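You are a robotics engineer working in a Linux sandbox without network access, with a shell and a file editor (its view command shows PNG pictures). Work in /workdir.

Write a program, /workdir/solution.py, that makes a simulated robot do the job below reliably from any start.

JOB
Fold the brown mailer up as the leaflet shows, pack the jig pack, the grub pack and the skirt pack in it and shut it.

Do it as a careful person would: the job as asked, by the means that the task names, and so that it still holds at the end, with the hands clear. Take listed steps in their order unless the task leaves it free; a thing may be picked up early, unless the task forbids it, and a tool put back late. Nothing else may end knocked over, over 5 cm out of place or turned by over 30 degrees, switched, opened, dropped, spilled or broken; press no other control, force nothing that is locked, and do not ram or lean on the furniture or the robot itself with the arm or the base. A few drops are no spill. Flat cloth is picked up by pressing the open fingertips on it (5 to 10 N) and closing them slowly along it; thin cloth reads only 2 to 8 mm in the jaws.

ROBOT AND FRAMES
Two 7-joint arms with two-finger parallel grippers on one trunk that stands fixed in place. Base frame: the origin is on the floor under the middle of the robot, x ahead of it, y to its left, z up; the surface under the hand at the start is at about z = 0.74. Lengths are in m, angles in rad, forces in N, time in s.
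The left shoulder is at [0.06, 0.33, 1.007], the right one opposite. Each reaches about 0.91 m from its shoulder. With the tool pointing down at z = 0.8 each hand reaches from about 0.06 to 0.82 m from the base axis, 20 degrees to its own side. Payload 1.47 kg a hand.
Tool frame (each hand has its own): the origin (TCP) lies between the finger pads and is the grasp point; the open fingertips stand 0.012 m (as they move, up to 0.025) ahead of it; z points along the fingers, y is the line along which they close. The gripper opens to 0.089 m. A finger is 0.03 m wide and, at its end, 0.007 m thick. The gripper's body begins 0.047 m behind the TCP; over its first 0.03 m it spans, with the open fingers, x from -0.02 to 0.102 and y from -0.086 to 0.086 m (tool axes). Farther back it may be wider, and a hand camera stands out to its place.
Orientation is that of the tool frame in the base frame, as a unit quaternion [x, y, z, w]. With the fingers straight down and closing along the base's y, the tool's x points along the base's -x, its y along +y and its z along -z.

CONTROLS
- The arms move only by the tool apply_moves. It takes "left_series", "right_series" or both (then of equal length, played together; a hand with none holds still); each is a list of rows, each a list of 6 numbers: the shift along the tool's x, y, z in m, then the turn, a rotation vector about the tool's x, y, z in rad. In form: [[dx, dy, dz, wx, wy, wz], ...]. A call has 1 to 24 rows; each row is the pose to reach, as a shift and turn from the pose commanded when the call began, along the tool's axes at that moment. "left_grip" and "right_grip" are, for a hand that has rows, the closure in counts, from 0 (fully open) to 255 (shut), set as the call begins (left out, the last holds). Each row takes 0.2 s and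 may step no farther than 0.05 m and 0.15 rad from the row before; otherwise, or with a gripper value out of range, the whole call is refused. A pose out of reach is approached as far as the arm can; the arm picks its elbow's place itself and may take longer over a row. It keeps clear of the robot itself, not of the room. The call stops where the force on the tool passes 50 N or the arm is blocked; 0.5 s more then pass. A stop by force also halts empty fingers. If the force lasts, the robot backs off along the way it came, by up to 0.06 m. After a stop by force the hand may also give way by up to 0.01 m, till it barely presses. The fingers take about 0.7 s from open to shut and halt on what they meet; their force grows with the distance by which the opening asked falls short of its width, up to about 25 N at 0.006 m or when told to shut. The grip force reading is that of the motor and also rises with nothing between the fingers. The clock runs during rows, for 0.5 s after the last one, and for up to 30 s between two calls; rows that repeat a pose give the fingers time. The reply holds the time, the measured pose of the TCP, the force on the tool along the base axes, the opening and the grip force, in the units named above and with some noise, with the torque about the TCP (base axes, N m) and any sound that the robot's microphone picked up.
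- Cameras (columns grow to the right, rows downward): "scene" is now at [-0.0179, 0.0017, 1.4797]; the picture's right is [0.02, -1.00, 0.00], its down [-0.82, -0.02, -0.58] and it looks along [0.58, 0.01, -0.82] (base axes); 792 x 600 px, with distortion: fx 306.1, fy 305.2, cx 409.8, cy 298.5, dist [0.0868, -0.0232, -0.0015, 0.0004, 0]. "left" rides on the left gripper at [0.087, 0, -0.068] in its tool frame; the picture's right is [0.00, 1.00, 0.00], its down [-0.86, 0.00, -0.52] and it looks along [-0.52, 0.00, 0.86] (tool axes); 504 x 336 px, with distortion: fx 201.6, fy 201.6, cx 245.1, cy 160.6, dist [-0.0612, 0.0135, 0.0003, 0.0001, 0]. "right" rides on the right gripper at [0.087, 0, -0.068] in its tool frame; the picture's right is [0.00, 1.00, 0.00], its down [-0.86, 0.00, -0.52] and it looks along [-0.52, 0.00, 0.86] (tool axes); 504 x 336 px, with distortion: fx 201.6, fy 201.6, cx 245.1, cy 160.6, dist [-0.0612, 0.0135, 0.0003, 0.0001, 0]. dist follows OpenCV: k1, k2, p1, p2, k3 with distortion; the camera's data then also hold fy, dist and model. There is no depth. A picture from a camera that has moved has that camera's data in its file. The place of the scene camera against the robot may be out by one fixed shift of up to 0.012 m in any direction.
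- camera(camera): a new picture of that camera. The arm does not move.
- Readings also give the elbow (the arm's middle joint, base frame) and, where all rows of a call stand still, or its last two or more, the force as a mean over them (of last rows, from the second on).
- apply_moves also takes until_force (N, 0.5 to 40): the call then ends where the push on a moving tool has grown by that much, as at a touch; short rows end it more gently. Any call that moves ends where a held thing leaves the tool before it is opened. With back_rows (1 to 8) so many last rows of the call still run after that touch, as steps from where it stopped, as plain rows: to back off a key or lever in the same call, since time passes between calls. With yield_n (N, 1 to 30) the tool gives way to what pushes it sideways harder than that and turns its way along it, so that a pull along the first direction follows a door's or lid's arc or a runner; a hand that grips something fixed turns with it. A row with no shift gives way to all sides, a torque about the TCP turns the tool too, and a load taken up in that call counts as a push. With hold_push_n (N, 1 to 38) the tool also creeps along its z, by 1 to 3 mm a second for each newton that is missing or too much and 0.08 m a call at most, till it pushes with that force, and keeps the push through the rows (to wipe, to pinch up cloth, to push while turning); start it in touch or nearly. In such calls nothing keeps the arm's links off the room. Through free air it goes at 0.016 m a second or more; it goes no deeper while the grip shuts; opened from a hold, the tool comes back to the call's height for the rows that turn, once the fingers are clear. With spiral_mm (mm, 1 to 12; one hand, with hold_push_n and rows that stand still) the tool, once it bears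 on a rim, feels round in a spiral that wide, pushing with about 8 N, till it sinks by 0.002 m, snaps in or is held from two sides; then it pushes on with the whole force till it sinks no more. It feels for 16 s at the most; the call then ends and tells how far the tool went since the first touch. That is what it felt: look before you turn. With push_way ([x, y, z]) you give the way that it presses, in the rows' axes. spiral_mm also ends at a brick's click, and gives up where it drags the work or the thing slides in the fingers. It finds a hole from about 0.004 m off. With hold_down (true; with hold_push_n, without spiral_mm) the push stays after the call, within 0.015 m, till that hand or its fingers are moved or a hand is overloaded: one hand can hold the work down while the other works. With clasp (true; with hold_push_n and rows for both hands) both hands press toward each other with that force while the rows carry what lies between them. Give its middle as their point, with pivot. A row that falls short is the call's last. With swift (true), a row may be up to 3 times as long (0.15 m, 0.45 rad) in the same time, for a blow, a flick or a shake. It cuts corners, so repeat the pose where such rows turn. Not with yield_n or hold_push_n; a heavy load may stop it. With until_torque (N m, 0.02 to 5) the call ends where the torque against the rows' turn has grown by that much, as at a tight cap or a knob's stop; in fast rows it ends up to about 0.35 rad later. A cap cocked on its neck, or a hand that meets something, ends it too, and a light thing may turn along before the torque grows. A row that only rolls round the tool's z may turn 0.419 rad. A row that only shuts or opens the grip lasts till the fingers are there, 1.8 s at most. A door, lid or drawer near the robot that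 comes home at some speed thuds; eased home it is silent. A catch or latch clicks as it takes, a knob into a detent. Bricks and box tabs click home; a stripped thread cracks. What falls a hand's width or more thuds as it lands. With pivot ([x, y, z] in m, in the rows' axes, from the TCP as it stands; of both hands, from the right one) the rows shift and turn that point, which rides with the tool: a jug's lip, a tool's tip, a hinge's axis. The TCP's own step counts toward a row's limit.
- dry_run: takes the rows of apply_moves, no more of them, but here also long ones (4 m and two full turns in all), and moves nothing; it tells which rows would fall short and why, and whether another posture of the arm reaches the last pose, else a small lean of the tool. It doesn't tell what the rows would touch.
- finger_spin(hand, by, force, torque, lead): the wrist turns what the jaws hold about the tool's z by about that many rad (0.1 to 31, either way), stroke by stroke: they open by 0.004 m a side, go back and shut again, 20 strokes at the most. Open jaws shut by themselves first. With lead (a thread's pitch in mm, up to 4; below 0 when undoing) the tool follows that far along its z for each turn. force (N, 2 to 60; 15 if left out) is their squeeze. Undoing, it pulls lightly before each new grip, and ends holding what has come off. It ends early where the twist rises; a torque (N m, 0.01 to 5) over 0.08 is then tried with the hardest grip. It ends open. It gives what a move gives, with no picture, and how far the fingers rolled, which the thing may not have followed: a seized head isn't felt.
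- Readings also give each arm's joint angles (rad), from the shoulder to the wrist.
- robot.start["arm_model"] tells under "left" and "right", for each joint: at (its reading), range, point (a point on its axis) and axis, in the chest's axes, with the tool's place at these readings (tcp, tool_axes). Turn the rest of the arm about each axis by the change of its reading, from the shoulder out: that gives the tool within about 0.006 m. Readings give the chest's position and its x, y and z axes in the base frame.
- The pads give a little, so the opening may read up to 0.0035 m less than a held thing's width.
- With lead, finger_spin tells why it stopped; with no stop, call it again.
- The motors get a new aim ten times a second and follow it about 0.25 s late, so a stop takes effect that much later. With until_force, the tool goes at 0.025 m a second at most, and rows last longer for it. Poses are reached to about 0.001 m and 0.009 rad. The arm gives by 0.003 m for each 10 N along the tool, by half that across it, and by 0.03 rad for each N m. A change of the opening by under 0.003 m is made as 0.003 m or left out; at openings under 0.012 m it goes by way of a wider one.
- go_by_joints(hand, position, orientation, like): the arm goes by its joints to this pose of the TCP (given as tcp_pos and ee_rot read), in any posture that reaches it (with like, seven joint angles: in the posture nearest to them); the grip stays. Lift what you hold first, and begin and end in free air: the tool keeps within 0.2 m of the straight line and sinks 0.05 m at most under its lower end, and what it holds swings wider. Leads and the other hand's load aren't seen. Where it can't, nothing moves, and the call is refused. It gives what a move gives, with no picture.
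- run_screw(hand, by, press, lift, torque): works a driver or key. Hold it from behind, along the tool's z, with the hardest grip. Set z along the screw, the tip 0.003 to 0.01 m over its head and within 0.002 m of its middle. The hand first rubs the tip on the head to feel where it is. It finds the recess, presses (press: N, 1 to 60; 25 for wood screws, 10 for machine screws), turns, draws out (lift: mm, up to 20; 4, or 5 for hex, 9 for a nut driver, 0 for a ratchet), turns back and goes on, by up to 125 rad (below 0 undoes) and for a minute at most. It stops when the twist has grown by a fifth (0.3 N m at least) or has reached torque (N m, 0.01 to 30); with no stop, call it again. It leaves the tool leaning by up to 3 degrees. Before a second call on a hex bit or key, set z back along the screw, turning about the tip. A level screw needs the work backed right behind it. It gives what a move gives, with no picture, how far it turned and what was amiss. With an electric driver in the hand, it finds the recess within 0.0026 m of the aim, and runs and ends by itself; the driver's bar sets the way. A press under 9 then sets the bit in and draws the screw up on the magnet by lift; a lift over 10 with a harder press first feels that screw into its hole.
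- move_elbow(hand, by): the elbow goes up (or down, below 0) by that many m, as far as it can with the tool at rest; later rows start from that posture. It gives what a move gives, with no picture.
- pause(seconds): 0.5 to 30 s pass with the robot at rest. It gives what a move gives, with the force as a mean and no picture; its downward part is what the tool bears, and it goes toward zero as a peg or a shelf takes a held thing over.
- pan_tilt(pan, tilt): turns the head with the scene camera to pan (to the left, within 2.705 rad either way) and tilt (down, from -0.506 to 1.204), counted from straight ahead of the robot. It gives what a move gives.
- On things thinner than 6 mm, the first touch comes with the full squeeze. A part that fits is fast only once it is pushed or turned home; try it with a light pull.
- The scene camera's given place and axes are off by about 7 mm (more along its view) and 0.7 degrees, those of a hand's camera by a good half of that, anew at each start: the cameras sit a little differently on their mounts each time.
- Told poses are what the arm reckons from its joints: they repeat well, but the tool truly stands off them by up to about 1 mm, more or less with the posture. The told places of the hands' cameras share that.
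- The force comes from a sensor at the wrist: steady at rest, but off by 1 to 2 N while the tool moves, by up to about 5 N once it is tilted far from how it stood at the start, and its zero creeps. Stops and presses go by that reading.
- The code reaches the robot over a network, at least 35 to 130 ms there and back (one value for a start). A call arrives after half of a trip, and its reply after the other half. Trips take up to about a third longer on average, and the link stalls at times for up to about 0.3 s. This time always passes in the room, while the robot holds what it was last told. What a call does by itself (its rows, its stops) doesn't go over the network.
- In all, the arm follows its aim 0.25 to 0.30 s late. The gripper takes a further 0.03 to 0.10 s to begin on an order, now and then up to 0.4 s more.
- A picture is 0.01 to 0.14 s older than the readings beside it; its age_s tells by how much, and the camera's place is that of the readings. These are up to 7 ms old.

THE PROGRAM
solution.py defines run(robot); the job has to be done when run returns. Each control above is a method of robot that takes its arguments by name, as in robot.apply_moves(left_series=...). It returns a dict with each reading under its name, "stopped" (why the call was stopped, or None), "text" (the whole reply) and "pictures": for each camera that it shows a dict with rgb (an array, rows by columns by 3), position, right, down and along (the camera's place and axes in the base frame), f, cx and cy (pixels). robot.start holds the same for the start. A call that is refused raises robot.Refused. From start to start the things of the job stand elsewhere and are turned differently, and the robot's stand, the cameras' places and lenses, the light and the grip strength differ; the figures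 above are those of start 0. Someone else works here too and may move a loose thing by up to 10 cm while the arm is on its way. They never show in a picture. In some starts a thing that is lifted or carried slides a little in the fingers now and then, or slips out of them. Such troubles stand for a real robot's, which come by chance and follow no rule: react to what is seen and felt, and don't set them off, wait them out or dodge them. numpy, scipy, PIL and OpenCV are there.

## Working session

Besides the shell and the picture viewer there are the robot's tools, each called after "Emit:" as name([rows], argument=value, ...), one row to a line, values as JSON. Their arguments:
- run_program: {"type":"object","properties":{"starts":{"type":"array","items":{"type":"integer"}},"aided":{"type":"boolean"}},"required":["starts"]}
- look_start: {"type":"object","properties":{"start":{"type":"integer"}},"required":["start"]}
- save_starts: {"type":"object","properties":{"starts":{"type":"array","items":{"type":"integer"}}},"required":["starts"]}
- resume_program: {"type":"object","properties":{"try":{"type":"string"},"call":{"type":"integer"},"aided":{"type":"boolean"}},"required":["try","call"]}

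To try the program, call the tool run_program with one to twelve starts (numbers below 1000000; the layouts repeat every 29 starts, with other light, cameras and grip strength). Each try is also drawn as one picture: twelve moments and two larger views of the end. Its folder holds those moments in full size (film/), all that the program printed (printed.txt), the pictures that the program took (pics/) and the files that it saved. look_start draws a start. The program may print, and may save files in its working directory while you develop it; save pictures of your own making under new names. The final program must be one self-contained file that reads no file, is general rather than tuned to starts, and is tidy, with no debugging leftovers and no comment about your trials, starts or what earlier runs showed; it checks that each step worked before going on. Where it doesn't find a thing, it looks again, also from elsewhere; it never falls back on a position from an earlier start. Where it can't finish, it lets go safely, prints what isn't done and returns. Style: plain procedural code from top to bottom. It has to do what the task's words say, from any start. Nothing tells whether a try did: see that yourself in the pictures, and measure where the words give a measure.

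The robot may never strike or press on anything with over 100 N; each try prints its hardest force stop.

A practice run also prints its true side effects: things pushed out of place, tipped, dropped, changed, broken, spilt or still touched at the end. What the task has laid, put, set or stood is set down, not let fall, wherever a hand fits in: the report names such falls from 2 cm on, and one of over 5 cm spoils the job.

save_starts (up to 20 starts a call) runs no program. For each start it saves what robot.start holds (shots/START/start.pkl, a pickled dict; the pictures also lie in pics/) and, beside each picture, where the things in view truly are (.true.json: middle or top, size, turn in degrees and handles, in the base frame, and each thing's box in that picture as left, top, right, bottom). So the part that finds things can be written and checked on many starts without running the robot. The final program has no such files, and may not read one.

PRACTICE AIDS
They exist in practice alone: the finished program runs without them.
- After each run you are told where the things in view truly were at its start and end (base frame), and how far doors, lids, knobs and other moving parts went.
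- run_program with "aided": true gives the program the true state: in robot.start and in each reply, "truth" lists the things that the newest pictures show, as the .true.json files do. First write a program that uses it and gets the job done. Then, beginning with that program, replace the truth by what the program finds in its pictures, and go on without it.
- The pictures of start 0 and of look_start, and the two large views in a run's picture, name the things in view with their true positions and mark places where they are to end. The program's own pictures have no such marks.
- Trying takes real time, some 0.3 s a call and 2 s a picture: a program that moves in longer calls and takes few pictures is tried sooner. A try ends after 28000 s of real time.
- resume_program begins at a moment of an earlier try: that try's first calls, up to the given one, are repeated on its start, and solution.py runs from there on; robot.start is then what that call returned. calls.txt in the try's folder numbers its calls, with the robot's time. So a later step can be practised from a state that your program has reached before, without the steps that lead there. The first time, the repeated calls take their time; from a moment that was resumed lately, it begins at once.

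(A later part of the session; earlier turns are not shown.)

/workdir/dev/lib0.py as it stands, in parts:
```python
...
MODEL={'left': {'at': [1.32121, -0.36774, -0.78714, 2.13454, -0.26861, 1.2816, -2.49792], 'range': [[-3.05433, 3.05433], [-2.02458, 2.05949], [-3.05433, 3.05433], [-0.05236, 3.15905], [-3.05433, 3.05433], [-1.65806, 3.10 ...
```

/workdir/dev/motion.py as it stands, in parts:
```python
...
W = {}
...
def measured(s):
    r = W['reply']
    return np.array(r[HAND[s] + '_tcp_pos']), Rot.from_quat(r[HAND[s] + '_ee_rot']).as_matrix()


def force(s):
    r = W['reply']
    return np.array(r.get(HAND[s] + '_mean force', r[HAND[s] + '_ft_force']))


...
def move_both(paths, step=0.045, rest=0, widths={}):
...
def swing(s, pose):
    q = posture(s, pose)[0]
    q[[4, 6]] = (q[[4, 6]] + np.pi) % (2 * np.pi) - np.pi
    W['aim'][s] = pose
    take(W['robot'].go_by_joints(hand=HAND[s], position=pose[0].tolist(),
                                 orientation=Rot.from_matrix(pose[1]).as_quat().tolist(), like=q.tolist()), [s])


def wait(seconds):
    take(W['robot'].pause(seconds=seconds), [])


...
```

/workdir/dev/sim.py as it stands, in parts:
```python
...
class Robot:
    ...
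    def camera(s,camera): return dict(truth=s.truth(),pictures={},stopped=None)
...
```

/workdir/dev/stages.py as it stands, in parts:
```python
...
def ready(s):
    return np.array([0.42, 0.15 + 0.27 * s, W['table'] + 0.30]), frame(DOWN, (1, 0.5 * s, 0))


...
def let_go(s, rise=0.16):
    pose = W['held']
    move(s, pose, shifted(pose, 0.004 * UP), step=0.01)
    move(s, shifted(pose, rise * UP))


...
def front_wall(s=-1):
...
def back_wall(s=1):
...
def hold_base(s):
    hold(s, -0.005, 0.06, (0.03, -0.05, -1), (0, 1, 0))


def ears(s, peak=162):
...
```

```bash
cd /workdir; cat dev/stages.py; cat dev/h.py; cat /tmp/t.py
```

```text
DOWN = (0, 0, -1)


def ready(s):
    return np.array([0.42, 0.15 + 0.27 * s, W['table'] + 0.30]), frame(DOWN, (1, 0.5 * s, 0))


def hold(s, u, v, z, x, push=18.0):
    """Press the mailer down with the shut fingers of hand s."""
    pose = at(s, (u, v, 0.003), z, x)
    pose = shifted(pose, UP * (0.015 * abs(pose[1][2, 0]) + 0.007 * abs(pose[1][2, 1])))
    move(s, shifted(pose, 0.16 * UP), width=0)
    move(s, shifted(pose, 0.03 * UP), shifted(pose, 0.004 * UP), rest=2)
    zero = force(s)
    inward = unit(np.array([0.06, 0.33 * s, 0]) - pose[0] * [1, 1, 0])
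    W['held'] = pose
    move(s, pose, shifted(pose, 0.002 * inward - 0.006 * UP), step=0.003, rest=2)
    for _ in range(6):
        missing = push * UP - (force(s) - zero)
        note('hold', force(s) - zero)
        if missing[2] < 0.15 * push:
            return sync()
        ahead = 0.0003 * missing[2] * inward - 0.0007 * missing[2] * UP - 0.0003 * missing * [1, 1, 0]
        shift(s, ahead * min(1, 0.008 / np.linalg.norm(ahead)), step=0.004, rest=2)
    raise Setback('the mailer could not be held down')


def let_go(s, rise=0.16):
    pose = W['held']
    move(s, pose, shifted(pose, 0.004 * UP), step=0.01)
    move(s, shifted(pose, rise * UP))


def pry(s, edge, inward, hinge, axis, push, angle, shrink, camera, width=0.05):
    """Bend a flat panel up from the table by pressing a finger pad against its edge."""
    edge, inward, hinge = np.array(edge, float), unit(inward), np.array(hinge, float)
    along = np.cross(UP, inward) * np.sign(np.cross(UP, inward) @ camera)
    lean = 0.1 * inward - UP

    def pad_at(p, x=along):
        return at(s, p, lean - x * (lean @ x), x, width, -inward)

    outside = pad_at(edge - 0.007 * inward)
    move(s, shifted(outside, 0.14 * UP), width=width)
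    move(s, shifted(outside, 0.02 * UP), shifted(outside, 0.005 * UP), rest=2)
    zero = force(s)
    for depth in (0.002, 0.004, 0.006):
        move(s, shifted(outside, -depth * UP), step=0.004, rest=2)
        note('table', force(s) - zero, measured(s)[0] - outside[0])
        if (force(s) - zero)[2] > 1.5:
            break
    level = UP * (measured(s)[0][2] - outside[0][2] + 0.0002)
    move(s, shifted(outside, level))
    ahead, felt = -0.004, 0.0
    while felt < push - 0.7:
        ahead += 0.004 if felt < 1 and ahead < 0 else min(0.003, (push - felt) / 1500)
        if ahead > 0.016:
            raise Setback('no edge was felt')
        move(s, pad_at(edge + ahead * inward + level), step=0.002, rest=2)
        felt = -(force(s) - zero) @ way(s, inward)
        note('edge', round(ahead, 4), force(s) - zero)
    start = edge + ahead * inward + level
    arm = start - hinge
    radial = unit(arm - unit(axis) * (arm @ unit(axis)))
    arc = [pad_at(hinge + turn(axis, a) @ (arm - radial * shrink * min(1, a / 25)), turn(axis, a) @ along)
           for a in np.linspace(0, angle, 10)[1:]]
    move(s, *arc, rest=2)
    felt = np.linalg.norm(force(s) - zero)
    note('pried', force(s) - zero)
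    away = way(s, turn(axis, angle - 25) @ radial)
    shift(s, 0.03 * away, step=0.01)
    note('released')
    return felt > 1.0


def front_wall(s=-1):
    hold(-s, 0.04, -0.015, (0, -0.5, -0.87), (0, 1, 0))
    pry(s, (-0.14, 0.032, 0), (1, 0, 0), (-0.0665, 0, 0.0015), (0, 1, 0), 7.5, 48, 0.0, (0, 1, 0))

    def push(a, r=0.060):
        lean = np.interp(a, [20, 45, 90, 135], [28, 38, 25, 3])
        radial, out = np.array([-cos(a), 0, sin(a)]), np.array([-sin(a), 0, -cos(a)])
        back = np.array([-sin(lean), 0, cos(lean)])
        p = 0.0735 * radial - (0.0735 - r) * back if a < 90 - lean else r * radial
        p = p + 0.0015 * out + (-0.0665, 0.07, 0.0015)
        p[2] = max(p[2], 0.03 * sin(lean) + 0.002)
        return at(s, p, -back + (0, -0.12, 0), (1, 0, 0), corner=0.015)

    first = shifted(push(18), way(s, (-0.008, 0, 0)))
    move(s, shifted(first, way(s, (-0.01, 0, 0.06))), width=0)
    move(s, first, rest=2)
    zero = force(s)
    move(s, *[push(a) for a in range(20, 141, 8)], rest=2)
    overbend(s, push, -0.0665, zero)
    move(s, *[push(a) for a in range(140, 70, -16)], shifted(push(70), 0.1 * UP))
    note('front wall')
    let_go(-s)


def overbend(s, push, hinge, zero, corner=0.015, goal=147):
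    extra = 0.0
    for _ in range(6):
        p = tip_in_box(s, corner=corner)
        angle = np.degrees(np.arctan2(p[2] - 0.0033, (p[0] - hinge) * np.sign(hinge)))
        felt = np.linalg.norm(force(s) - zero)
        note('overbend', round(angle, 1), force(s) - zero)
        if angle > goal - 2 or felt > 17:
            break
        extra += min(0.005, 0.0012 * (goal - angle))
        move(s, shifted(push(140), -extra * UP), step=0.003, rest=2)
    wait(4)
    note('held')


WING_EDGE = np.array([0.250, 0.129, 0])
WING_IN = unit((-0.943, -0.334, 0))


def back_wall(s=1):
    hinge = np.array([0.0665, 0, 0.0015])

    def behind(a, r, v, gap):
        return hinge + turn((0, -1, 0), a) @ (r, v, -gap)

    def hook(a):
        z = unit((np.interp(a, [15, 60, 105], [0.1, 0.0, -0.25]), -0.62, -0.78))
        p = behind(a, 0.230, 0.0925, 0.022) + 0.025 * z
        p[2] = max(p[2], 0.014)
        return at(s, p, z, (0, -1, 0))

    def press(a, r=0.06):
        z = (np.interp(a, [105, 135], [-0.5, -0.05]), np.interp(a, [110, 130], [-0.6, -0.2]), -1)
        return at(s, behind(a, r, 0.065, 0.007), z, (0, -1, 0))

    hold(-s, -0.005, 0.03, (0, -0.55, -0.83), (0, 1, 0))
    pry(s, WING_EDGE, WING_IN, hinge, (0, -1, 0), 4.5, 55, 0.003, (0, -1, 0))
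    first = shifted(hook(5), way(s, (0, 0.045, 0)))
    move(s, shifted(first, 0.14 * UP), width=0)
    move(s, first, *[hook(a) for a in range(5, 99, 7)], rest=2)
    note('back up', force(s))
    move(s, *[hook(a) for a in range(91, 27, -9)])
    note('back released')
    let_go(-s, 0.12)
    hold(-s, 0.0, 0.22, (0, -0.3, -0.95), (0, 1, 0))
    zero = force(s)
    move(s, *[hook(a) for a in range(35, 106, 10)])
    note('back 105')
    move(s, press(112, 0.19), press(117, 0.14), press(123, 0.09), press(129), press(135), press(140), step=0.02, rest=2)
    overbend(s, press, 0.0665, zero, 0.0)
    move(s, press(135), press(120), press(105), shifted(press(105), way(s, (0.06, 0.02, 0.0))), shifted(press(105), way(s, (0.08, 0.16, 0.05))), step=0.02)
    note('back wall')
    let_go(-s)


def hold_base(s):
    hold(s, -0.005, 0.06, (0.03, -0.05, -1), (0, 1, 0))


def ears(s, peak=162):
    z, x = (0, -0.8, -0.6), (1, 0, 0)

    def finger(end, a, clear=0.0):
        """Fingertip against the outside of the ear at this end, when that is folded in by a."""
        along, normal = np.array([-end * sin(a), cos(a), 0]), np.array([end * cos(a), sin(a), 0])
        corner = (0.069 * end, 0.105, 0.024) + 0.046 * along + (0.0015 + 0.005 * sin(a) + clear) * normal
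        return at(s, corner + (0.015 * end * np.clip(cos(a) * 3, -1, 1), 0, 0), z, x)

    out = way(s, (0, 0.06, 0.02))
    move(s, shifted(finger(1, 0, 0.02), out + way(s, (0, 0.03, 0.1))), width=0)
    for end in (1, -1):
        start = finger(end, 0, 0.02)
        move(s, shifted(start, out), start, *[finger(end, a) for a in np.linspace(0, peak, 12)], rest=8)
        note('ear in', force(s))
        move(s, *[finger(end, a) for a in (145, 125, 105, 85, 65)], shifted(finger(end, 65), out + way(s, (0, 0.02, 0))))
        note('ear')


def side(s):
    hinge = np.array([0, 0.108, 0.0015])
    pry(s, (-0.005, 0.26, 0), (0, -1, 0), hinge, (1, 0, 0), 3.5, 50, 0.008, (1, 0, 0), 0.04)

    def pad(v, h, lean, tilt, width=0.03, finger=1):
        """Tip of the outer (1) or inner (-1) finger at v, h; leaning outward and tilted to the front."""
        x = np.array([cos(tilt), 0, sin(tilt)])
        z = np.array([sin(tilt) * cos(lean), -sin(lean), -cos(tilt) * cos(lean)])
        return at(s, (-0.003, v, h), z, x, width, (0, finger, 0))

    def raising(a):
        lean, tilt = np.interp(a, [20, 90], [35, 8]), np.interp(a, [20, 70], [0, 28])
        v, h = 0.108 + 0.15 * cos(a) + 0.0015 * sin(a), 0.15 * sin(a)
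        return pad(v - 0.016 * sin(lean), max(h - 0.016 * cos(lean), 0.007), lean, tilt)

    def rolling(a):
        return pad(0.1045 - 0.056 * sin(a) + 0.003 * cos(a), 0.077 + 0.056 * cos(a) + 0.007 * sin(a), np.interp(a, [0, 60], [8, 15]), 28)

    first = shifted(raising(8), way(s, (0, 0.012, 0)))
    move(s, shifted(first, 0.06 * UP), width=0.03)
    move(s, first, *[raising(a) for a in np.linspace(8, 90, 12)], rest=2)
    note('wall up', force(s))
    for a in (15, 30, 45, 60, 75, 90):
        move(s, rolling(a), step=0.008, rest=2)
        note('roll', a, force(s))
    move(s, pad(0.06, 0.0835, 0, 28, finger=-1), step=0.012)
    note('slid', force(s))
    move(s, *[pad(0.06, 0.0835, 0, 28, w, -1) for w in (0.047, 0.064)], width=0.064, step=0.006)
    note('opened', force(s))
    for a, w in ((20, 0.064), (40, 0.056), (55, 0.044), (70, 0.03), (82, 0.02), (90, 0.006)):
        r = np.interp(a, [0, 50], [0.041, 0.034])
        move(s, pad(0.101 - r * cos(a) - 0.0015 * sin(a) + max(0, 0.01 - w) / 2, 0.0745 - r * sin(a) + 0.0085 * cos(a), 0, 28, w, -1), width=w, step=0.006, rest=2)
        note('down', a, force(s), opening(s))
    move(s, W['aim'][s], width=0.03, rest=2)
    shift(s, 0.1 * UP + way(s, (-0.04, 0, 0)))
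    note('side')
import sys,os,pickle,time; sys.path.insert(0,'/workdir/dev')
import sim, numpy as np
np.set_printoptions(precision=4,suppress=True,linewidth=220)
MODEL=pickle.load(open('/workdir/shots/1/start.pkl','rb'))['arm_model']
G={}
for f in ('motion','stages'): exec(compile(open('/workdir/dev/%s.py'%f).read(),f,'exec'),G)
globals().update({k:v for k,v in G.items() if not k.startswith('__')})
QUIET=set(os.environ.get('Q','hold,table,edge').split(','))
def short(n): return ''.join(w[0] for w in n.split()).upper() if n not in('lid',) else 'lid'
LAST={}
def note(tag,*a):
    if tag in QUIET: return
    r=W['robot']; t=r.truth(); ch=[]
    for x in t:
        if 'now' in x:
            n=x['name'][13:]
            if abs(x['now']-LAST.get(n,0))>0.9: ch.append('%s=%.0f'%(short(n),x['now'])); LAST[n]=x['now']
    b=t[0]; pose=(round(b['centre'][0],3),round(b['centre'][1],3),round(b['yaw']+90,1),b['tilt'])
    if pose!=LAST.get('pose'): ch.append(str(pose)); LAST['pose']=pose
    print('%5.1f'%r.d.time,tag,*[np.round(x,1) if isinstance(x,np.ndarray) and np.abs(x).max()>0.3 else x for x in a],' '.join(ch),'||',r.touched(),*['IK:'+k for k in sorted(BAD)]); BAD.clear()
G['note']=note
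BAD=set(); Q={}
def check(h,p,R,jump=False):
    s=1 if h=='left' else -1
    if not jump and s in Q and np.linalg.norm(p-Q[s][1])<0.015 and np.abs(R-Q[s][2]).max()<0.07: return
    q,e=posture(s,(p,R),None if jump or s not in Q else Q[s][0].copy())
    if jump or s not in Q: q[[4,6]]=(q[[4,6]]+np.pi)%(2*np.pi)-np.pi
    Q[s]=(q,p,R); rg=np.array(MODEL[h]['range']); mg=np.minimum(q-rg[:,0],rg[:,1]-q)
    if e>1e-3: BAD.add('%s reach'%h); del Q[s]
    elif q[3]<0.75: BAD.add('%s far'%h)
    for i in np.where(mg<0.2)[0]: BAD.add('%s j%d%s'%(h,i+1,'!' if mg[i]<0 else ''))
    if abs(q[5])<0.12 : BAD.add('%s j6~0'%h)
def sync():
    b=W['robot'].truth()[0]; W['box']=np.array([b['centre'][0],b['centre'][1],b['yaw']+90])
G['sync']=sync
def begin(state=None,box=(0.46,0.19,-90),**kw):
    r=sim.Robot(dict(box=box,board=(0.446,-0.263,-42),front=0.27),model=MODEL,**kw); r.check=check
    W.update(robot=r,arms=MODEL,chest=np.array([0,0,1.007]),table=0.74)
    if state: r.load(open('/tmp/st_%s.pkl'%state,'rb').read())
    W['reply']=r.reply(); W['aim']={s:r.cmd[HAND[s]] for s in(1,-1)}; sync()
    if not state:
        for s in(1,-1): swing(s,ready(s))
    return r
def keep(state): open('/tmp/st_%s.pkl'%state,'wb').write(W['robot'].save())
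def home():
    move_both({s:[ready(s)] for s in(1,-1)}); note('home'); sync()
exec(open('/workdir/dev/h.py').read())
r=begin('back'); r.view=[dict(az=0,el=12,W=260,H=200,dist=0.45,at=(0.46,0.06,0.81))]
try:
    hold_base(-1); ears(1); let_go(-1); home(); hold_base(1); ears(-1); keep('ears')
    r.flap=False; r.film=1.2; r.tfilm=r.d.time+13; side(-1); keep('side')
except Setback as e: note('SETBACK',e)
r.frames=r.frames[:30]
r.sheet('/workdir/dev/m0.png',6)
```

```bash
cd /workdir; cat dev/lib0.py; cat dev/exp.py; ls runs | tail -5; ls runs/$(ls runs | tail -1); ls shots/1 shots/1/pics; cat shots/1/pics/*scene.true.json | head -c 5000
```

```text
import numpy as np, cv2, json, os
from scipy.spatial.transform import Rotation as Rot
np.set_printoptions(precision=4,suppress=True,linewidth=200)
HANDS=('left','right')
def unit(v):
    v=np.asarray(v,float); return v/np.linalg.norm(v)
def frame(z,x):
    z=unit(z); x=np.asarray(x,float); x=unit(x-z*(x@z)); return np.column_stack([x,np.cross(z,x),z])
def rotm(a,t):
    K=np.array([[0,-a[2],a[1]],[a[2],0,-a[0]],[-a[1],a[0],0]]); return np.eye(3)+np.sin(t)*K+(1-np.cos(t))*K@K
def rotvec(R): return Rot.from_matrix(R).as_rotvec()
S={}
def fk(h,q):
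    M=S['model'][h]; chest=S['chest']
    R=np.eye(3); t=np.zeros(3); P=[];A=[]
    for i in range(7):
        a=unit(M['axis'][i]); p=np.array(M['point'][i])
        P.append(R@p+t+chest); A.append(R@a)
        Ri=rotm(a,q[i]-M['at'][i]); t=t+R@(p-Ri@p); R=R@Ri
    return R@np.array(M['tcp'])+t+chest, R@np.array(M['tool_axes']).T, np.array(P),np.array(A)
def ik(h,pose,j3=0.0):
    p,R=pose; sg=-1 if h=='left' else 1
    sh=np.array(S['model'][h]['point'][0])+S['chest']
    w=p-0.247*R[:,2]-sh; head=np.arctan2(w[1],w[0])
    q=np.array([sg*head-j3*0.8,0.4,j3,1.7,0,1.0,0])
    _,R0,_,_=fk(h,q); d=R0.T@R; q[6]=sg*np.arctan2(d[1,0],d[0,0])
    free=[0,1,3,4,5,6]
    for it in range(100):
        p0,R0,P,A=fk(h,q); e=np.r_[p-p0,0.3*rotvec(R@R0.T)]
        if np.linalg.norm(e)<1e-4: break
        J=np.vstack([np.cross(A,p0-P).T,0.3*A.T])[:,free]
        dq=J.T@np.linalg.solve(J@J.T+1e-4*np.eye(6),e); q[free]+=dq*min(1,0.3/np.abs(dq).max())
    q[[4,6]]=(q[[4,6]]+np.pi)%(2*np.pi)-np.pi
    return q,np.linalg.norm(e)
def init(robot):
    S['robot']=robot; S['last']=dict(robot.start); S['model']=robot.start.get('arm_model') or MODEL; S['chest']=np.array([0,0,1.007])
    S['cmd']={h:meas(h) for h in HANDS}
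def meas(h):
    r=S['last']; return np.array(r[h+'_tcp_pos']),Rot.from_quat(r[h+'_ee_rot']).as_matrix()
def force(h): return np.array(S['last'][h+'_ft_force'])
def note(r):
    S['last']=r
    for k,v in r.items():
        if k not in('text','pictures','truth','stopped','time_s','chest position','chest axes','head pan, tilt') and not k.startswith(('left_','right_')) and 'joints allow' not in k and not k.startswith('stop'): print('   NOTE',k,':',v)
    if r['stopped']: print('   STOP',r['stopped'][:100])
    return r
def interp(a,b,step=0.045,turn=0.14):
    rv=rotvec(a[1].T@b[1])
    n=int(max(1,np.ceil(np.linalg.norm(b[0]-a[0])/step),np.ceil(np.linalg.norm(rv)/turn)))
    return [(a[0]+(b[0]-a[0])*k/n,a[1]@Rot.from_rotvec(rv*k/n).as_matrix()) for k in range(1,n+1)]
def play(paths,grip={},**kw):
    n=max(len(p) for p in paths.values())
    paths={h:list(p)+[p[-1]]*(n-len(p)) for h,p in paths.items()}
    for i in range(0,n,24):
        a={}
        for h,p in paths.items():
            p0,R0=S['cmd'][h]
            a[h+'_series']=[[float(x) for x in np.r_[R0.T@(q-p0),rotvec(R0.T@R)]] for q,R in p[i:i+24]]
            if h in grip: a[h+'_grip']=int(grip[h])
        r=note(S['robot'].apply_moves(**a,**kw))
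        if r['stopped'] or any('out of reach' in k for k in r) or 'hold_push_n' in kw:
            for h in paths: S['cmd'][h]=meas(h)
            return r
        for h,p in paths.items(): S['cmd'][h]=p[i:i+24][-1]
    return r
def go(h,p,R=None,grip=None,step=0.045,rest=0,**kw):
    R=S['cmd'][h][1] if R is None else R
    path=interp(S['cmd'][h],(np.array(p,float),R),step)
    return play({h:path+[path[-1]]*rest},{} if grip is None else {h:grip},**kw)
def jump(h,p,R,j3=0.0):
    q,e=ik(h,(np.array(p,float),R),j3)
    r=note(S['robot'].go_by_joints(hand=h,position=[float(x) for x in p],orientation=[float(x) for x in Rot.from_matrix(R).as_quat()],like=[float(x) for x in q]))
    S['cmd'][h]=(np.array(p,float),R)
    print('jump',h,q,round(e,4),r[h+'_joint angles'],meas(h)[0]-p)
    return r
def angles(cam='scene'):
    r=S['robot'].camera(camera=cam); out={}
    for t in r.get('truth',[]):
        if 'now' in t: out[t['name'][13:]]=t['now']
        elif t['name']=='brown mailer': out['pose']=(t['centre'],t['yaw'],t['tilt'])
    return out

def tr():
    out={}
    for t in S['last'].get('truth',[]):
        if 'now' in t: out[t['name'][13:]]=t['now']
        elif t['name']=='brown mailer': out['pose']=(t['centre'],t['yaw'],t['tilt'])
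    return out
TIP=0.0242
def tipgo(h,p,R=None,**kw):
    R=S['cmd'][h][1] if R is None else R
    return go(h,np.array(p)-TIP*R[:,2],R,**kw)
def mf(h): return np.array(S['last'].get(h+'_mean force',force(h)))
def press(h,F,d=(0,0,-1),k=2500.,mx=0.02,f0=0):
    d=unit(d); tot=0
    for i in range(10):
        f=-(mf(h)-f0)@d
        if f>F*0.88 or tot>=mx: break
        s=min(0.004,(F-f)/k); tot+=s
        go(h,S['cmd'][h][0]+d*s,step=0.002,rest=2)
    return tot
def tip(h,t=TIP):
    p,R=meas(h); return p+t*R[:,2]
LOG=open('log.txt','w')
def print(*a):
    LOG.write(' '.join(str(x) for x in a)+'\n'); LOG.flush()
import time
def qs(h): return np.array(S['last'][h+'_joint angles'])
def defl(h):
    p,R=meas(h); return np.r_[p-S['cmd'][h][0],rotvec(R@S['cmd'][h][1].T)]
def rec(h):
    print('REC',h,list(map(float,qs(h))),list(map(float,np.round(defl(h),5))),list(map(float,mf(h))),S['last'][h+'_ft_torque'])
def press3(h,F):
    for i in range(8):
        e=np.array([0,0,F])-mf(h); rec(h)
        if abs(e[2])<0.12*F and np.hypot(*e[:2])<1.0: break
        go(h,S['cmd'][h][0]-np.clip(e*[1/2500,1/2500,1/1500],-0.005,0.005),step=0.003,rest=2)
MODEL={'left': {'at': [1.32121, -0.36774, -0.78714, 2.13454, -0.26861, 1.2816, -2.49792], 'range': [[-3.05433, 3.05433], [-2.02458, 2.05949], [-3.05433, 3.05433], [-0.05236, 3.15905], [-3.05433, 3.05433], [-1.65806, 3.10669], [-3.05433, 3.05433]], 'point': [[0.06, 0.33, 0.0], [0.06, 0.33, 0.0], [0.034, 0.4321, 0.2734], [0.0786, 0.4077, 0.2867], [0.37, 0.2135, 0.2611], [0.37, 0.2135, 0.2611], [0.4307, 0.1676, 0.1642]], 'axis': [[0.0, 0.0, -1.0], [0.969, 0.247, 0.0], [0.0888, -0.3484, -0.9331], [0.5207, 0.8149, -0.2547], [-0.7652, 0.5778, 0.2841], [0.6025, 0.7981, -0.0001], [-0.0008, 0.0008, 1.0]], 'slides': [False, False, False, False, False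, False, False], 'tcp': [0.4308, 0.1675, 0.0144], 'tool_axes': [[-1.0, 0.003, -0.0008], [0.003, 1.0, -0.0008], [0.0008, -0.0008, -1.0]]}, 'right': {'at': [0.64455, -0.18378, -0.39078, 2.09527, -0.07435, 1.21772, -2.85588], 'range': [[-3.05433, 3.05433], [-2.02458, 2.05949], [-3.05433, 3.05433], [-0.05236, 3.15905], [-3.05433, 3.05433], [-1.65806, 3.10669], [-3.05433, 3.05433]], 'point': [[0.06, -0.33, 0.0], [0.06, -0.33, 0.0], [0.0172, -0.3622, 0.2881], [0.0674, -0.3495, 0.2969], [0.403, -0.257, 0.251], [0.403, -0.257, 0.251], [0.4759, -0.2356, 0.1539]], 'axis': [[0.0, 0.0, 1.0], [-0.6008, 0.7994, 0.0], [-0.1461, -0.1098, 0.9832], [-0.2561, 0.9641, 0.0696], [0.9003, 0.2641, -0.346], [-0.2816, 0.9595, -0.0001], [-0.0001, -0.0002, -1.0]], 'slides': [False, False, False, False, False, False, False], 'tcp': [0.4759, -0.2356, 0.0041], 'tool_axes': [[-1.0, 0.0002, 0.0001], [0.0002, 1.0, -0.0001], [-0.0001, -0.0002, -1.0]]}}
def run(robot):
    init(robot); t0=time.time()
    robot.camera(camera='scene'); S['last']=robot.pause(seconds=0.5)
    C=np.r_[tr()['pose'][0][:2],0.74]
    v=0.075
    H=C+[-0.0665,v,0.0015]
    Rl=frame([0.45,-0.35,-0.85],[0,1,0])
    def pos(th,r=0.055):
        t=np.radians(th); return H+r*np.array([-np.cos(t),0,np.sin(t)])+0.008*np.array([-np.sin(t),0,-np.cos(t)])
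    S['cmd']['left']=(pos(130)-TIP*Rl[:,2],Rl)
    def to(a,b):
        play({'left':[(pos(x)-TIP*Rl[:,2],Rl) for x in np.linspace(a,b,8)[1:]]}); return tr().get('front wall')
    for T in (5,10,15,30,60,120):
        t1=time.time()
        while T>0: S['last']=robot.pause(seconds=min(30,T)); T-=30
        print(S['last']['time_s'],tr().get('front wall'),mf('left'),'real',time.time()-t1,'rest',to(130,50)); to(50,130)
    to(130,50)
    for i in range(3):
        S['last']=robot.pause(seconds=30); print(tr().get('front wall'))
    print('to 92',to(50,92),'rest',to(92,50))
    print('real',time.time()-t0,S['last']['time_s'])
021_start1
022_start1
023_start1
024_start1
025_start1
calls.txt
film
film.png
log.txt
pics
printed.txt
solution.py
shots/1:
pics
start.pkl

shots/1/pics:
000_left.json
000_left.png
000_left.true.json
000_right.json
000_right.png
000_right.true.json
000_scene.json
000_scene.png
000_scene.true.json
{"time_s": 0.0, "things": [{"name": "brown mailer", "centre": [0.476, 0.17, 0.741], "size": [0.216, 0.133, 0.003], "yaw": -90.0, "tilt": 0, "foot_top_z": [0.74, 0.743], "box": [271, 269, 365, 320]}, {"name": "jig pack", "centre": [0.393, -0.323, 0.76], "size": [0.095, 0.046, 0.016], "yaw": -45.0, "tilt": 0, "foot_top_z": [0.752, 0.768], "box": [509, 287, 549, 327]}, {"name": "brown mailer inside", "top": [0.48, 0.17, 0.743], "size": [0.172, 0.106], "yaw": -90.0}, {"name": "grub pack", "centre": [0.446, -0.263, 0.76], "size": [0.095, 0.046, 0.016], "yaw": -42.0, "tilt": 0, "foot_top_z": [0.752, 0.768], "box": [480, 270, 518, 309]}, {"name": "skirt pack", "centre": [0.499, -0.204, 0.76], "size": [0.095, 0.046, 0.016], "yaw": -38.0, "tilt": 0, "foot_top_z": [0.752, 0.768], "box": [453, 255, 489, 292]}, {"name": "order board", "centre": [0.446, -0.263, 0.746], "size":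 [0.12, 0.24, 0.012], "yaw": -42.0, "tilt": 0, "foot_top_z": [0.74, 0.752], "box": [443, 253, 556, 337]}, {"name": "brown mailer front wall", "centre": [0.373, 0.17, 0.741], "moves": "turns", "axis": [0.0, 1.0, 0.0], "pivot": [0.409, 0.17, 0.741], "now": 0.0, "shut_open": [90.0, 0.0], "box": [267, 313, 364, 348]}, {"name": "brown mailer right front ear", "centre": [0.374, 0.035, 0.741], "handles": [[0.378, 0.011, 0.741]], "moves": "turns", "axis": [-1.0, 0.0, 0.0], "pivot": [0.372, 0.065, 0.741], "now": -0.0, "shut_open": [90.0, 0.0], "box": [364, 313, 391, 341]}, {"name": "brown mailer left front ear", "centre": [0.374, 0.305, 0.741], "handles": [[0.378, 0.33, 0.741]], "moves": "turns", "axis": [1.0, 0.0, 0.0], "pivot": [0.372, 0.275, 0.741], "now": -0.0, "shut_open": [90.0, 0.0], "box": [239, 320, 272, 347]}, {"name": "brown mailer back wall", "centre": [0.579, 0.17, 0.741], "moves": "turns", "axis": [0.0, -1.0, 0.0], "pivot": [0.542, 0.17, 0.741], "now": -0.0, "shut_open": [90.0, 0.0], "box": [279, 247, 364, 274]}, {"name": "brown mailer right outer wall", "centre": [0.476, 0.025, 0.741], "moves": "turns", "axis": [-1.0, 0.0, 0.0], "pivot": [0.476, 0.062, 0.741], "now": 0.0, "shut_open": [90.0, 0.0], "box": [365, 267, 397, 314]}, {"name": "brown mailer left outer wall", "centre": [0.476, 0.315, 0.741], "moves": "turns", "axis": [1.0, 0.0, 0.0], "pivot": [0.476, 0.278, 0.741], "now": 0.0, "shut_open": [90.0, 0.0], "box": [237, 272, 278, 322]}, {"name": "brown mailer right inner wall", "centre": [0.476, -0.054, 0.741], "handles": [[0.476, -0.082, 0.741]], "moves": "turns", "axis": [-1.0, 0.0, 0.0], "pivot": [0.476, -0.018, 0.741], "now": 0.0, "shut_open": [90.0, 0.0], "box": [396, 268, 428, 311]}, {"name": "brown mailer right wall top", "centre": [0.476, -0.015, 0.741],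 "moves": "turns", "axis": [-1.0, 0.0, 0.0], "pivot": [0.476, -0.011, 0.741], "now": 0.0, "shut_open": [90.0, 0.0], "box": [393, 268, 399, 311]}, {"name": "brown mailer left wall top", "centre": [0.476, 0.355, 0.741], "moves": "turns", "axis": [1.0, 0.0, 0.0], "pivot": [0.476, 0.351, 0.741], "now": 0.0, "shut_open": [90.0, 0.0], "box": [234, 276, 247, 320]}, {"name": "brown mailer right back ear", "centre": [0.578, 0.035, 0.741], "handles": [[0.574, 0.011, 0.741]], "moves": "turns", "axis": [-1.0, 0.0, 0.0], "pivot": [0.58, 0.065, 0.741], "now": 0.0, "shut_open": [90.0, 0.0], "box": [363, 248, 387, 268]}]}
```

View /workdir/start0/pics/000_scene.png

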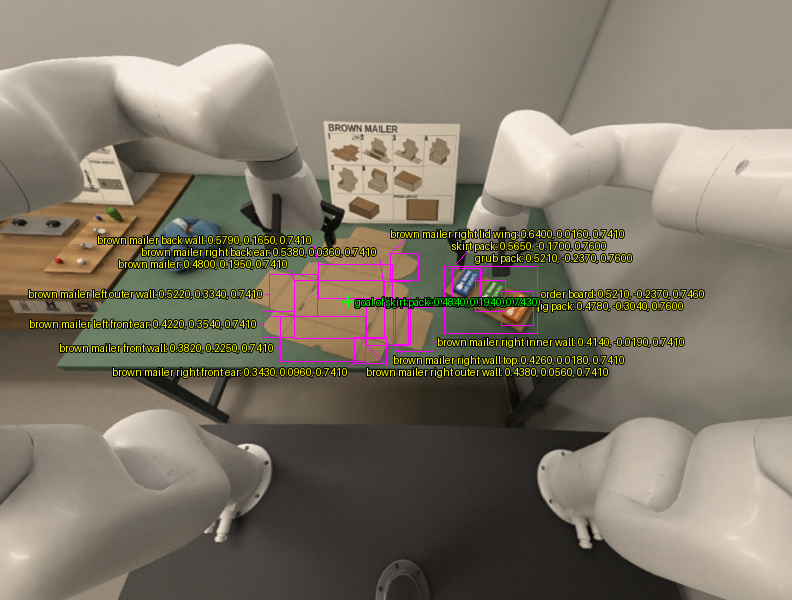

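```bash
cd /workdir; cat > dev/real.py <<'EOF'

np.set_printoptions(precision=4,suppress=True,linewidth=220)
import time
LOG=open('log.txt','w'); T0=time.time()
def say(*a):
    LOG.write(' '.join(str(x) for x in a)+'\n'); LOG.flush()
QUIET=set()
LAST={}
def short(n): return ''.join(w[0] for w in n.split()).upper() if n not in('lid',) else 'lid'
def truth(): return {x['name'].replace('brown mailer ',''):x for x in W['reply'].get('truth',[])}
def note(tag,*a):
    if tag in QUIET: return
    ch=[]
    for n,x in truth().items():
        if 'now' in x and abs(x['now']-LAST.get(n,0))>0.9: ch.append('%s=%.0f'%(short(n),x['now'])); LAST[n]=x['now']
        if n=='brown mailer' or n.endswith('pack'):
            pose=(round(x['centre'][0],3),round(x['centre'][1],3),round(x['centre'][2],3),round(x['yaw']+90,1),x['tilt'])
            if pose!=LAST.get(n): ch.append(n[:4]+str(pose)); LAST[n]=pose
    extra=[(k,v) for k,v in W['reply'].items() if 'sound' in k or 'micro' in k or 'heard' in k]
    say('%5.1f'%W['reply']['time_s'],'#%d'%W['robot'].n,tag,*[np.round(x,1) if isinstance(x,np.ndarray) and np.abs(x).max()>0.3 else x for x in a],' '.join(ch),*extra)
def sync():
    b=truth()['brown mailer']; W['box']=np.array([b['centre'][0],b['centre'][1],b['yaw']+90])
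class Count:
    def __init__(s,r): s.r=r; s.n=0; s.start=r.start; s.Refused=r.Refused; s.keys=set()
    def __getattr__(s,k):
        def f(**kw):
            s.n+=1; r=getattr(s.r,k)(**kw)
            for key,v in r.items():
                if not key.startswith(('left_','right_')) and key not in('text','pictures','truth','stopped','time_s','chest position','chest axes','head pan, tilt') and 'joints allow' not in key and k!='dry_run': say('   NOTE #%d'%s.n,key,':',str(v)[:200])
            return r
        return f
def begin(robot,fresh=True):
    W.update(robot=Count(robot),arms=robot.start.get('arm_model') or MODEL,chest=np.array([0,0,1.007]),table=0.74,reply=robot.start)
    if 'left_tcp_pos' not in robot.start: wait(0.5)
    W['aim']={s:measured(s) for s in(1,-1)}
    if fresh:
        for s in(1,-1): swing(s,ready(s))
        W['robot'].camera(camera='scene'); wait(0.5); say(len(truth()),[short(n) for n in truth()])
    sync(); note('begin')
def home():
    move_both({s:[ready(s)] for s in(1,-1)}); note('home'); sync()
def run(robot):
    try: main(robot)
    except Setback as e: note('SETBACK',e,force(1),force(-1))
    say('real %.0f s'%(time.time()-T0))
EOF
grep '^MODEL=' dev/exp.py dev/lib0.py -h >> dev/real.py
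cat > dev/build.sh <<'EOF'
#!/bin/bash
cd /workdir/dev; cat motion.py <(echo; echo) stages.py real.py main.py > ../solution.py; python -m py_compile ../solution.py
EOF
chmod +x dev/build.sh
cat > dev/main.py <<'EOF'
def main(robot):
    begin(robot)
    front_wall(); home()
    back_wall(); home()
    hold_base(-1); ears(1); let_go(-1); home()
    hold_base(1); ears(-1); let_go(1); home()
EOF
dev/build.sh; tail -c 600 solution.py
```

```text
 [0.403, -0.257, 0.251], [0.4759, -0.2356, 0.1539]], 'axis': [[0.0, 0.0, 1.0], [-0.6008, 0.7994, 0.0], [-0.1461, -0.1098, 0.9832], [-0.2561, 0.9641, 0.0696], [0.9003, 0.2641, -0.346], [-0.2816, 0.9595, -0.0001], [-0.0001, -0.0002, -1.0]], 'slides': [False, False, False, False, False, False, False], 'tcp': [0.4759, -0.2356, 0.0041], 'tool_axes': [[-1.0, 0.0002, 0.0001], [0.0002, 1.0, -0.0001], [-0.0001, -0.0002, -1.0]]}}
def main(robot):
    begin(robot)
    front_wall(); home()
    back_wall(); home()
    hold_base(-1); ears(1); let_go(-1); home()
    hold_base(1); ears(-1); let_go(1); home()
```

Emit:
run_program(starts=[1,4,5], aided=true)

```text
start 1: the program ran to its end; ended at 34 s after 18 calls; force stops 0; side effects: lure box is still touched; lure box front is still touched; picture: runs/026_start1/film.png
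truly, at the start (base frame, m): brown mailer middle [0.476, 0.17, 0.741], turned -90.0 degrees; jig pack middle [0.393, -0.323, 0.76], turned -45.0 degrees; brown mailer inside top [0.48, 0.17, 0.743], turned -90.0 degrees; grub pack middle [0.446, -0.263, 0.76], turned -42.0 degrees; skirt pack middle [0.499, -0.204, 0.76], turned -38.0 degrees; order board middle [0.446, -0.263, 0.746], turned -42.0 degrees; brown mailer front wall middle [0.373, 0.17, 0.741], turned to 0.0 degrees (shut 90.0, open 0.0); brown mailer right front ear middle [0.374, 0.035, 0.741], turned to -0.0 degrees (shut 90.0, open 0.0); brown mailer left front ear middle [0.374, 0.305, 0.741], turned to -0.0 degrees (shut 90.0, open 0.0); brown mailer back wall middle [0.579, 0.17, 0.741], turned to -0.0 degrees (shut 90.0, open 0.0); brown mailer right outer wall middle [0.476, 0.025, 0.741], turned to 0.0 degrees (shut 90.0, open 0.0); brown mailer left outer wall middle [0.476, 0.315, 0.741], turned to 0.0 degrees (shut 90.0, open 0.0); brown mailer right inner wall middle [0.476, -0.054, 0.741], turned to 0.0 degrees (shut 90.0, open 0.0); brown mailer right wall top middle [0.476, -0.015, 0.741], turned to 0.0 degrees (shut 90.0, open 0.0); brown mailer left wall top middle [0.476, 0.355, 0.741], turned to 0.0 degrees (shut 90.0, open 0.0); brown mailer right back ear middle [0.578, 0.035, 0.741], turned to 0.0 degrees (shut 90.0, open 0.0)
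truly, at the end (base frame, m): brown mailer middle [0.476, 0.17, 0.741], turned -90.0 degrees; jig pack middle [0.393, -0.323, 0.76], turned -45.0 degrees; brown mailer inside top [0.48, 0.17, 0.743], turned -90.0 degrees; grub pack middle [0.446, -0.263, 0.76], turned -42.0 degrees; skirt pack middle [0.499, -0.204, 0.76], turned -38.0 degrees; brown mailer front wall middle [0.373, 0.17, 0.741], turned to -0.0 degrees (shut 90.0, open 0.0); brown mailer back wall middle [0.579, 0.17, 0.741], turned to 0.0 degrees (shut 90.0, open 0.0); brown mailer right front ear middle [0.374, 0.035, 0.741], turned to 0.0 degrees (shut 90.0, open 0.0); brown mailer right back ear middle [0.578, 0.035, 0.741], turned to 0.0 degrees (shut 90.0, open 0.0); brown mailer right outer wall middle [0.476, 0.025, 0.741], turned to 0.0 degrees (shut 90.0, open 0.0); brown mailer left back ear middle [0.578, 0.305, 0.742], turned to 0.0 degrees (shut 90.0, open 0.0); brown mailer left outer wall middle [0.476, 0.315, 0.741], turned to 0.0 degrees (shut 90.0, open 0.0); brown mailer lid middle [0.68, 0.17, 0.741], turned to -0.0 degrees (shut 90.0, open 0.0); brown mailer left front ear middle [0.374, 0.305, 0.741], turned to 0.0 degrees (shut 90.0, open 0.0); brown mailer right wall top middle [0.476, -0.015, 0.742], turned to -0.0 degrees (shut 90.0, open 0.0); brown mailer left wall top middle [0.476, 0.355, 0.742], turned to -0.0 degrees (shut 90.0, open 0.0)
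truly, parts that move: brown mailer front wall turns from 90 (shut) to 0 (open) degrees: 0 at the start, 0 to 0 on the way, -0 at the end; brown mailer right front ear turns from 90 (shut) to 0 (open) degrees: -0 at the start, -0 to -0 on the way, 0 at the end; brown mailer left front ear turns from 90 (shut) to 0 (open) degrees: -0 at the start, -0 to -0 on the way, 0 at the end; brown mailer back wall turns from 90 (shut) to 0 (open) degrees: -0 at the start, -0 to -0 on the way, 0 at the end; brown mailer right outer wall turns from 90 (shut) to 0 (open) degrees: 0 at the start, 0 to 0 on the way, 0 at the end; brown mailer left outer wall turns from 90 (shut) to 0 (open) degrees: 0 at the start, 0 to 0 on the way, 0 at the end; brown mailer right inner wall turns from 90 (shut) to 0 (open) degrees: 0 at the start, 0 to 0 on the way, 0 at the end; brown mailer right wall top turns from 90 (shut) to 0 (open) degrees: 0 at the start, 0 to 0 on the way, -0 at the end

start 4: the program ran to its end; ended at 35 s after 18 calls; force stops 0; side effects: lure box is still touched; lure box front is still touched; picture: runs/026_start4/film.png
truly, at the start (base frame, m): brown mailer middle [0.512, 0.138, 0.741], turned -90.0 degrees; jig pack middle [0.586, -0.203, 0.76], turned 172.0 degrees; brown mailer inside top [0.516, 0.138, 0.743], turned -90.0 degrees; grub pack middle [0.58, -0.283, 0.76], turned 175.0 degrees; skirt pack middle [0.573, -0.363, 0.76], turned 178.0 degrees; brown mailer front wall middle [0.409, 0.139, 0.741], turned to 0.0 degrees (shut 90.0, open 0.0); brown mailer right front ear middle [0.409, 0.004, 0.741], turned to -0.0 degrees (shut 90.0, open 0.0); brown mailer right outer wall middle [0.511, -0.007, 0.741], turned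 to 0.0 degrees (shut 90.0, open 0.0); brown mailer left front ear middle [0.411, 0.274, 0.741], turned to -0.0 degrees (shut 90.0, open 0.0); brown mailer back wall middle [0.615, 0.137, 0.741], turned to -0.0 degrees (shut 90.0, open 0.0); brown mailer right wall top middle [0.51, -0.047, 0.741], turned to 0.0 degrees (shut 90.0, open 0.0); brown mailer left outer wall middle [0.513, 0.283, 0.741], turned to 0.0 degrees (shut 90.0, open 0.0); brown mailer right back ear middle [0.613, 0.002, 0.741], turned to 0.0 degrees (shut 90.0, open 0.0); brown mailer right inner wall middle [0.51, -0.086, 0.741], turned to 0.0 degrees (shut 90.0, open 0.0); brown mailer left wall top middle [0.513, 0.323, 0.741], turned to 0.0 degrees (shut 90.0, open 0.0); brown mailer left back ear middle [0.615, 0.272, 0.741], turned to 0.0 degrees (shut 90.0, open 0.0)
truly, at the end (base frame, m): brown mailer middle [0.512, 0.138, 0.741], turned -90.0 degrees; jig pack middle [0.586, -0.203, 0.76], turned 172.0 degrees; brown mailer inside top [0.516, 0.138, 0.743], turned -90.0 degrees; grub pack middle [0.58, -0.283, 0.76], turned 175.0 degrees; skirt pack middle [0.573, -0.363, 0.76], turned 178.0 degrees; brown mailer front wall middle [0.409, 0.139, 0.741], turned to -0.0 degrees (shut 90.0, open 0.0); brown mailer back wall middle [0.615, 0.137, 0.741], turned to 0.0 degrees (shut 90.0, open 0.0); brown mailer right front ear middle [0.409, 0.004, 0.741], turned to 0.0 degrees (shut 90.0, open 0.0); brown mailer right back ear middle [0.613, 0.002, 0.741], turned to 0.0 degrees (shut 90.0, open 0.0); brown mailer right outer wall middle [0.511, -0.007, 0.741], turned to 0.0 degrees (shut 90.0, open 0.0); brown mailer left back ear middle [0.615, 0.272, 0.741], turned to 0.0 degrees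 (shut 90.0, open 0.0); brown mailer left outer wall middle [0.513, 0.283, 0.741], turned to 0.0 degrees (shut 90.0, open 0.0); brown mailer lid middle [0.717, 0.136, 0.741], turned to -0.0 degrees (shut 90.0, open 0.0); brown mailer left front ear middle [0.412, 0.274, 0.741], turned to 0.0 degrees (shut 90.0, open 0.0); brown mailer right wall top middle [0.511, -0.047, 0.742], turned to -0.0 degrees (shut 90.0, open 0.0); brown mailer left wall top middle [0.514, 0.323, 0.742], turned to -0.0 degrees (shut 90.0, open 0.0)
truly, parts that move: brown mailer front wall turns from 90 (shut) to 0 (open) degrees: 0 at the start, 0 to 0 on the way, -0 at the end; brown mailer right front ear turns from 90 (shut) to 0 (open) degrees: -0 at the start, -0 to -0 on the way, 0 at the end; brown mailer right outer wall turns from 90 (shut) to 0 (open) degrees: 0 at the start, 0 to 0 on the way, 0 at the end; brown mailer left front ear turns from 90 (shut) to 0 (open) degrees: -0 at the start, -0 to -0 on the way, 0 at the end; brown mailer back wall turns from 90 (shut) to 0 (open) degrees: -0 at the start, -0 to -0 on the way, 0 at the end; brown mailer right wall top turns from 90 (shut) to 0 (open) degrees: 0 at the start, 0 to 0 on the way, -0 at the end; brown mailer left outer wall turns from 90 (shut) to 0 (open) degrees: 0 at the start, 0 to 0 on the way, 0 at the end; brown mailer right back ear turns from 90 (shut) to 0 (open) degrees: 0 at the start, 0 to 0 on the way, 0 at the end

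start 5: the program ran to its end; ended at 31 s after 17 calls; force stops 1, the hardest at 50 N; side effects: lure box is still touched; picture: runs/026_start5/film.png
truly, at the start (base frame, m): brown mailer middle [0.426, 0.17, 0.741], turned -90.0 degrees; jig pack middle [0.594, -0.285, 0.76], turned 54.0 degrees; brown mailer inside top [0.43, 0.17, 0.743], turned -90.0 degrees; grub pack middle [0.527, -0.242, 0.76], turned 57.0 degrees; skirt pack middle [0.46, -0.198, 0.76], turned 60.0 degrees; order board middle [0.527, -0.242, 0.746], turned 57.0 degrees; brown mailer right inner wall middle [0.426, -0.054, 0.741], turned to 0.0 degrees (shut 90.0, open 0.0); brown mailer right wall top middle [0.426, -0.015, 0.741], turned to 0.0 degrees (shut 90.0, open 0.0); brown mailer back wall middle [0.529, 0.17, 0.741], turned to -0.0 degrees (shut 90.0, open 0.0); brown mailer front wall middle [0.323, 0.17, 0.741], turned to 0.0 degrees (shut 90.0, open 0.0); brown mailer right outer wall middle [0.426, 0.025, 0.741], turned to 0.0 degrees (shut 90.0, open 0.0); brown mailer left outer wall middle [0.426, 0.315, 0.741], turned to 0.0 degrees (shut 90.0, open 0.0); brown mailer right back ear middle [0.528, 0.035, 0.741], turned to 0.0 degrees (shut 90.0, open 0.0); brown mailer left back ear middle [0.528, 0.305, 0.741], turned to 0.0 degrees (shut 90.0, open 0.0); brown mailer right front ear middle [0.324, 0.035, 0.741], turned to -0.0 degrees (shut 90.0, open 0.0); brown mailer left front ear middle [0.324, 0.305, 0.741], turned to -0.0 degrees (shut 90.0, open 0.0)
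truly, at the end (base frame, m): brown mailer middle [0.427, 0.17, 0.741], turned -90.0 degrees; jig pack middle [0.594, -0.285, 0.76], turned 54.0 degrees; brown mailer inside top [0.431, 0.17, 0.743], turned -90.0 degrees; grub pack middle [0.527, -0.242, 0.76], turned 57.0 degrees; skirt pack middle [0.46, -0.198, 0.76], turned 60.0 degrees; brown mailer front wall middle [0.324, 0.17, 0.741], turned to -0.0 degrees (shut 90.0, open 0.0); brown mailer back wall middle [0.53, 0.171, 0.741], turned to 0.0 degrees (shut 90.0, open 0.0); brown mailer right front ear middle [0.326, 0.035, 0.742], turned to 0.0 degrees (shut 90.0, open 0.0); brown mailer right back ear middle [0.529, 0.036, 0.742], turned to 0.0 degrees (shut 90.0, open 0.0); brown mailer right outer wall middle [0.428, 0.025, 0.742], turned to 0.0 degrees (shut 90.0, open 0.0); brown mailer left back ear middle [0.528, 0.306, 0.742], turned to 0.0 degrees (shut 90.0, open 0.0); brown mailer left outer wall middle [0.426, 0.315, 0.742], turned to 0.1 degrees (shut 90.0, open 0.0); brown mailer lid middle [0.632, 0.171, 0.742], turned to -0.0 degrees (shut 90.0, open 0.0); brown mailer left front ear middle [0.325, 0.305, 0.742], turned to 0.0 degrees (shut 90.0, open 0.0); brown mailer right wall top middle [0.428, -0.015, 0.742], turned to -0.0 degrees (shut 90.0, open 0.0); brown mailer left wall top middle [0.426, 0.355, 0.742], turned to -0.0 degrees (shut 90.0, open 0.0)
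truly, parts that move: brown mailer right inner wall turns from 90 (shut) to 0 (open) degrees: 0 at the start, 0 to 0 on the way, 0 at the end; brown mailer right wall top turns from 90 (shut) to 0 (open) degrees: 0 at the start, 0 to 0 on the way, -0 at the end; brown mailer back wall turns from 90 (shut) to 0 (open) degrees: -0 at the start, -0 to -0 on the way, 0 at the end; brown mailer front wall turns from 90 (shut) to 0 (open) degrees: 0 at the start, 0 to 0 on the way, -0 at the end; brown mailer right outer wall turns from 90 (shut) to 0 (open) degrees: 0 at the start, 0 to 0 on the way, 0 at the end; brown mailer left outer wall turns from 90 (shut) to 0 (open) degrees: 0 at the start, 0 to 0.1 on the way, 0.1 at the end; brown mailer right back ear turns from 90 (shut) to 0 (open) degrees: 0 at the start, 0 to 0 on the way, 0 at the end; brown mailer left back ear turns from 90 (shut) to 0 (open) degrees: 0 at the start, 0 to 0 on the way, 0 at the end
```

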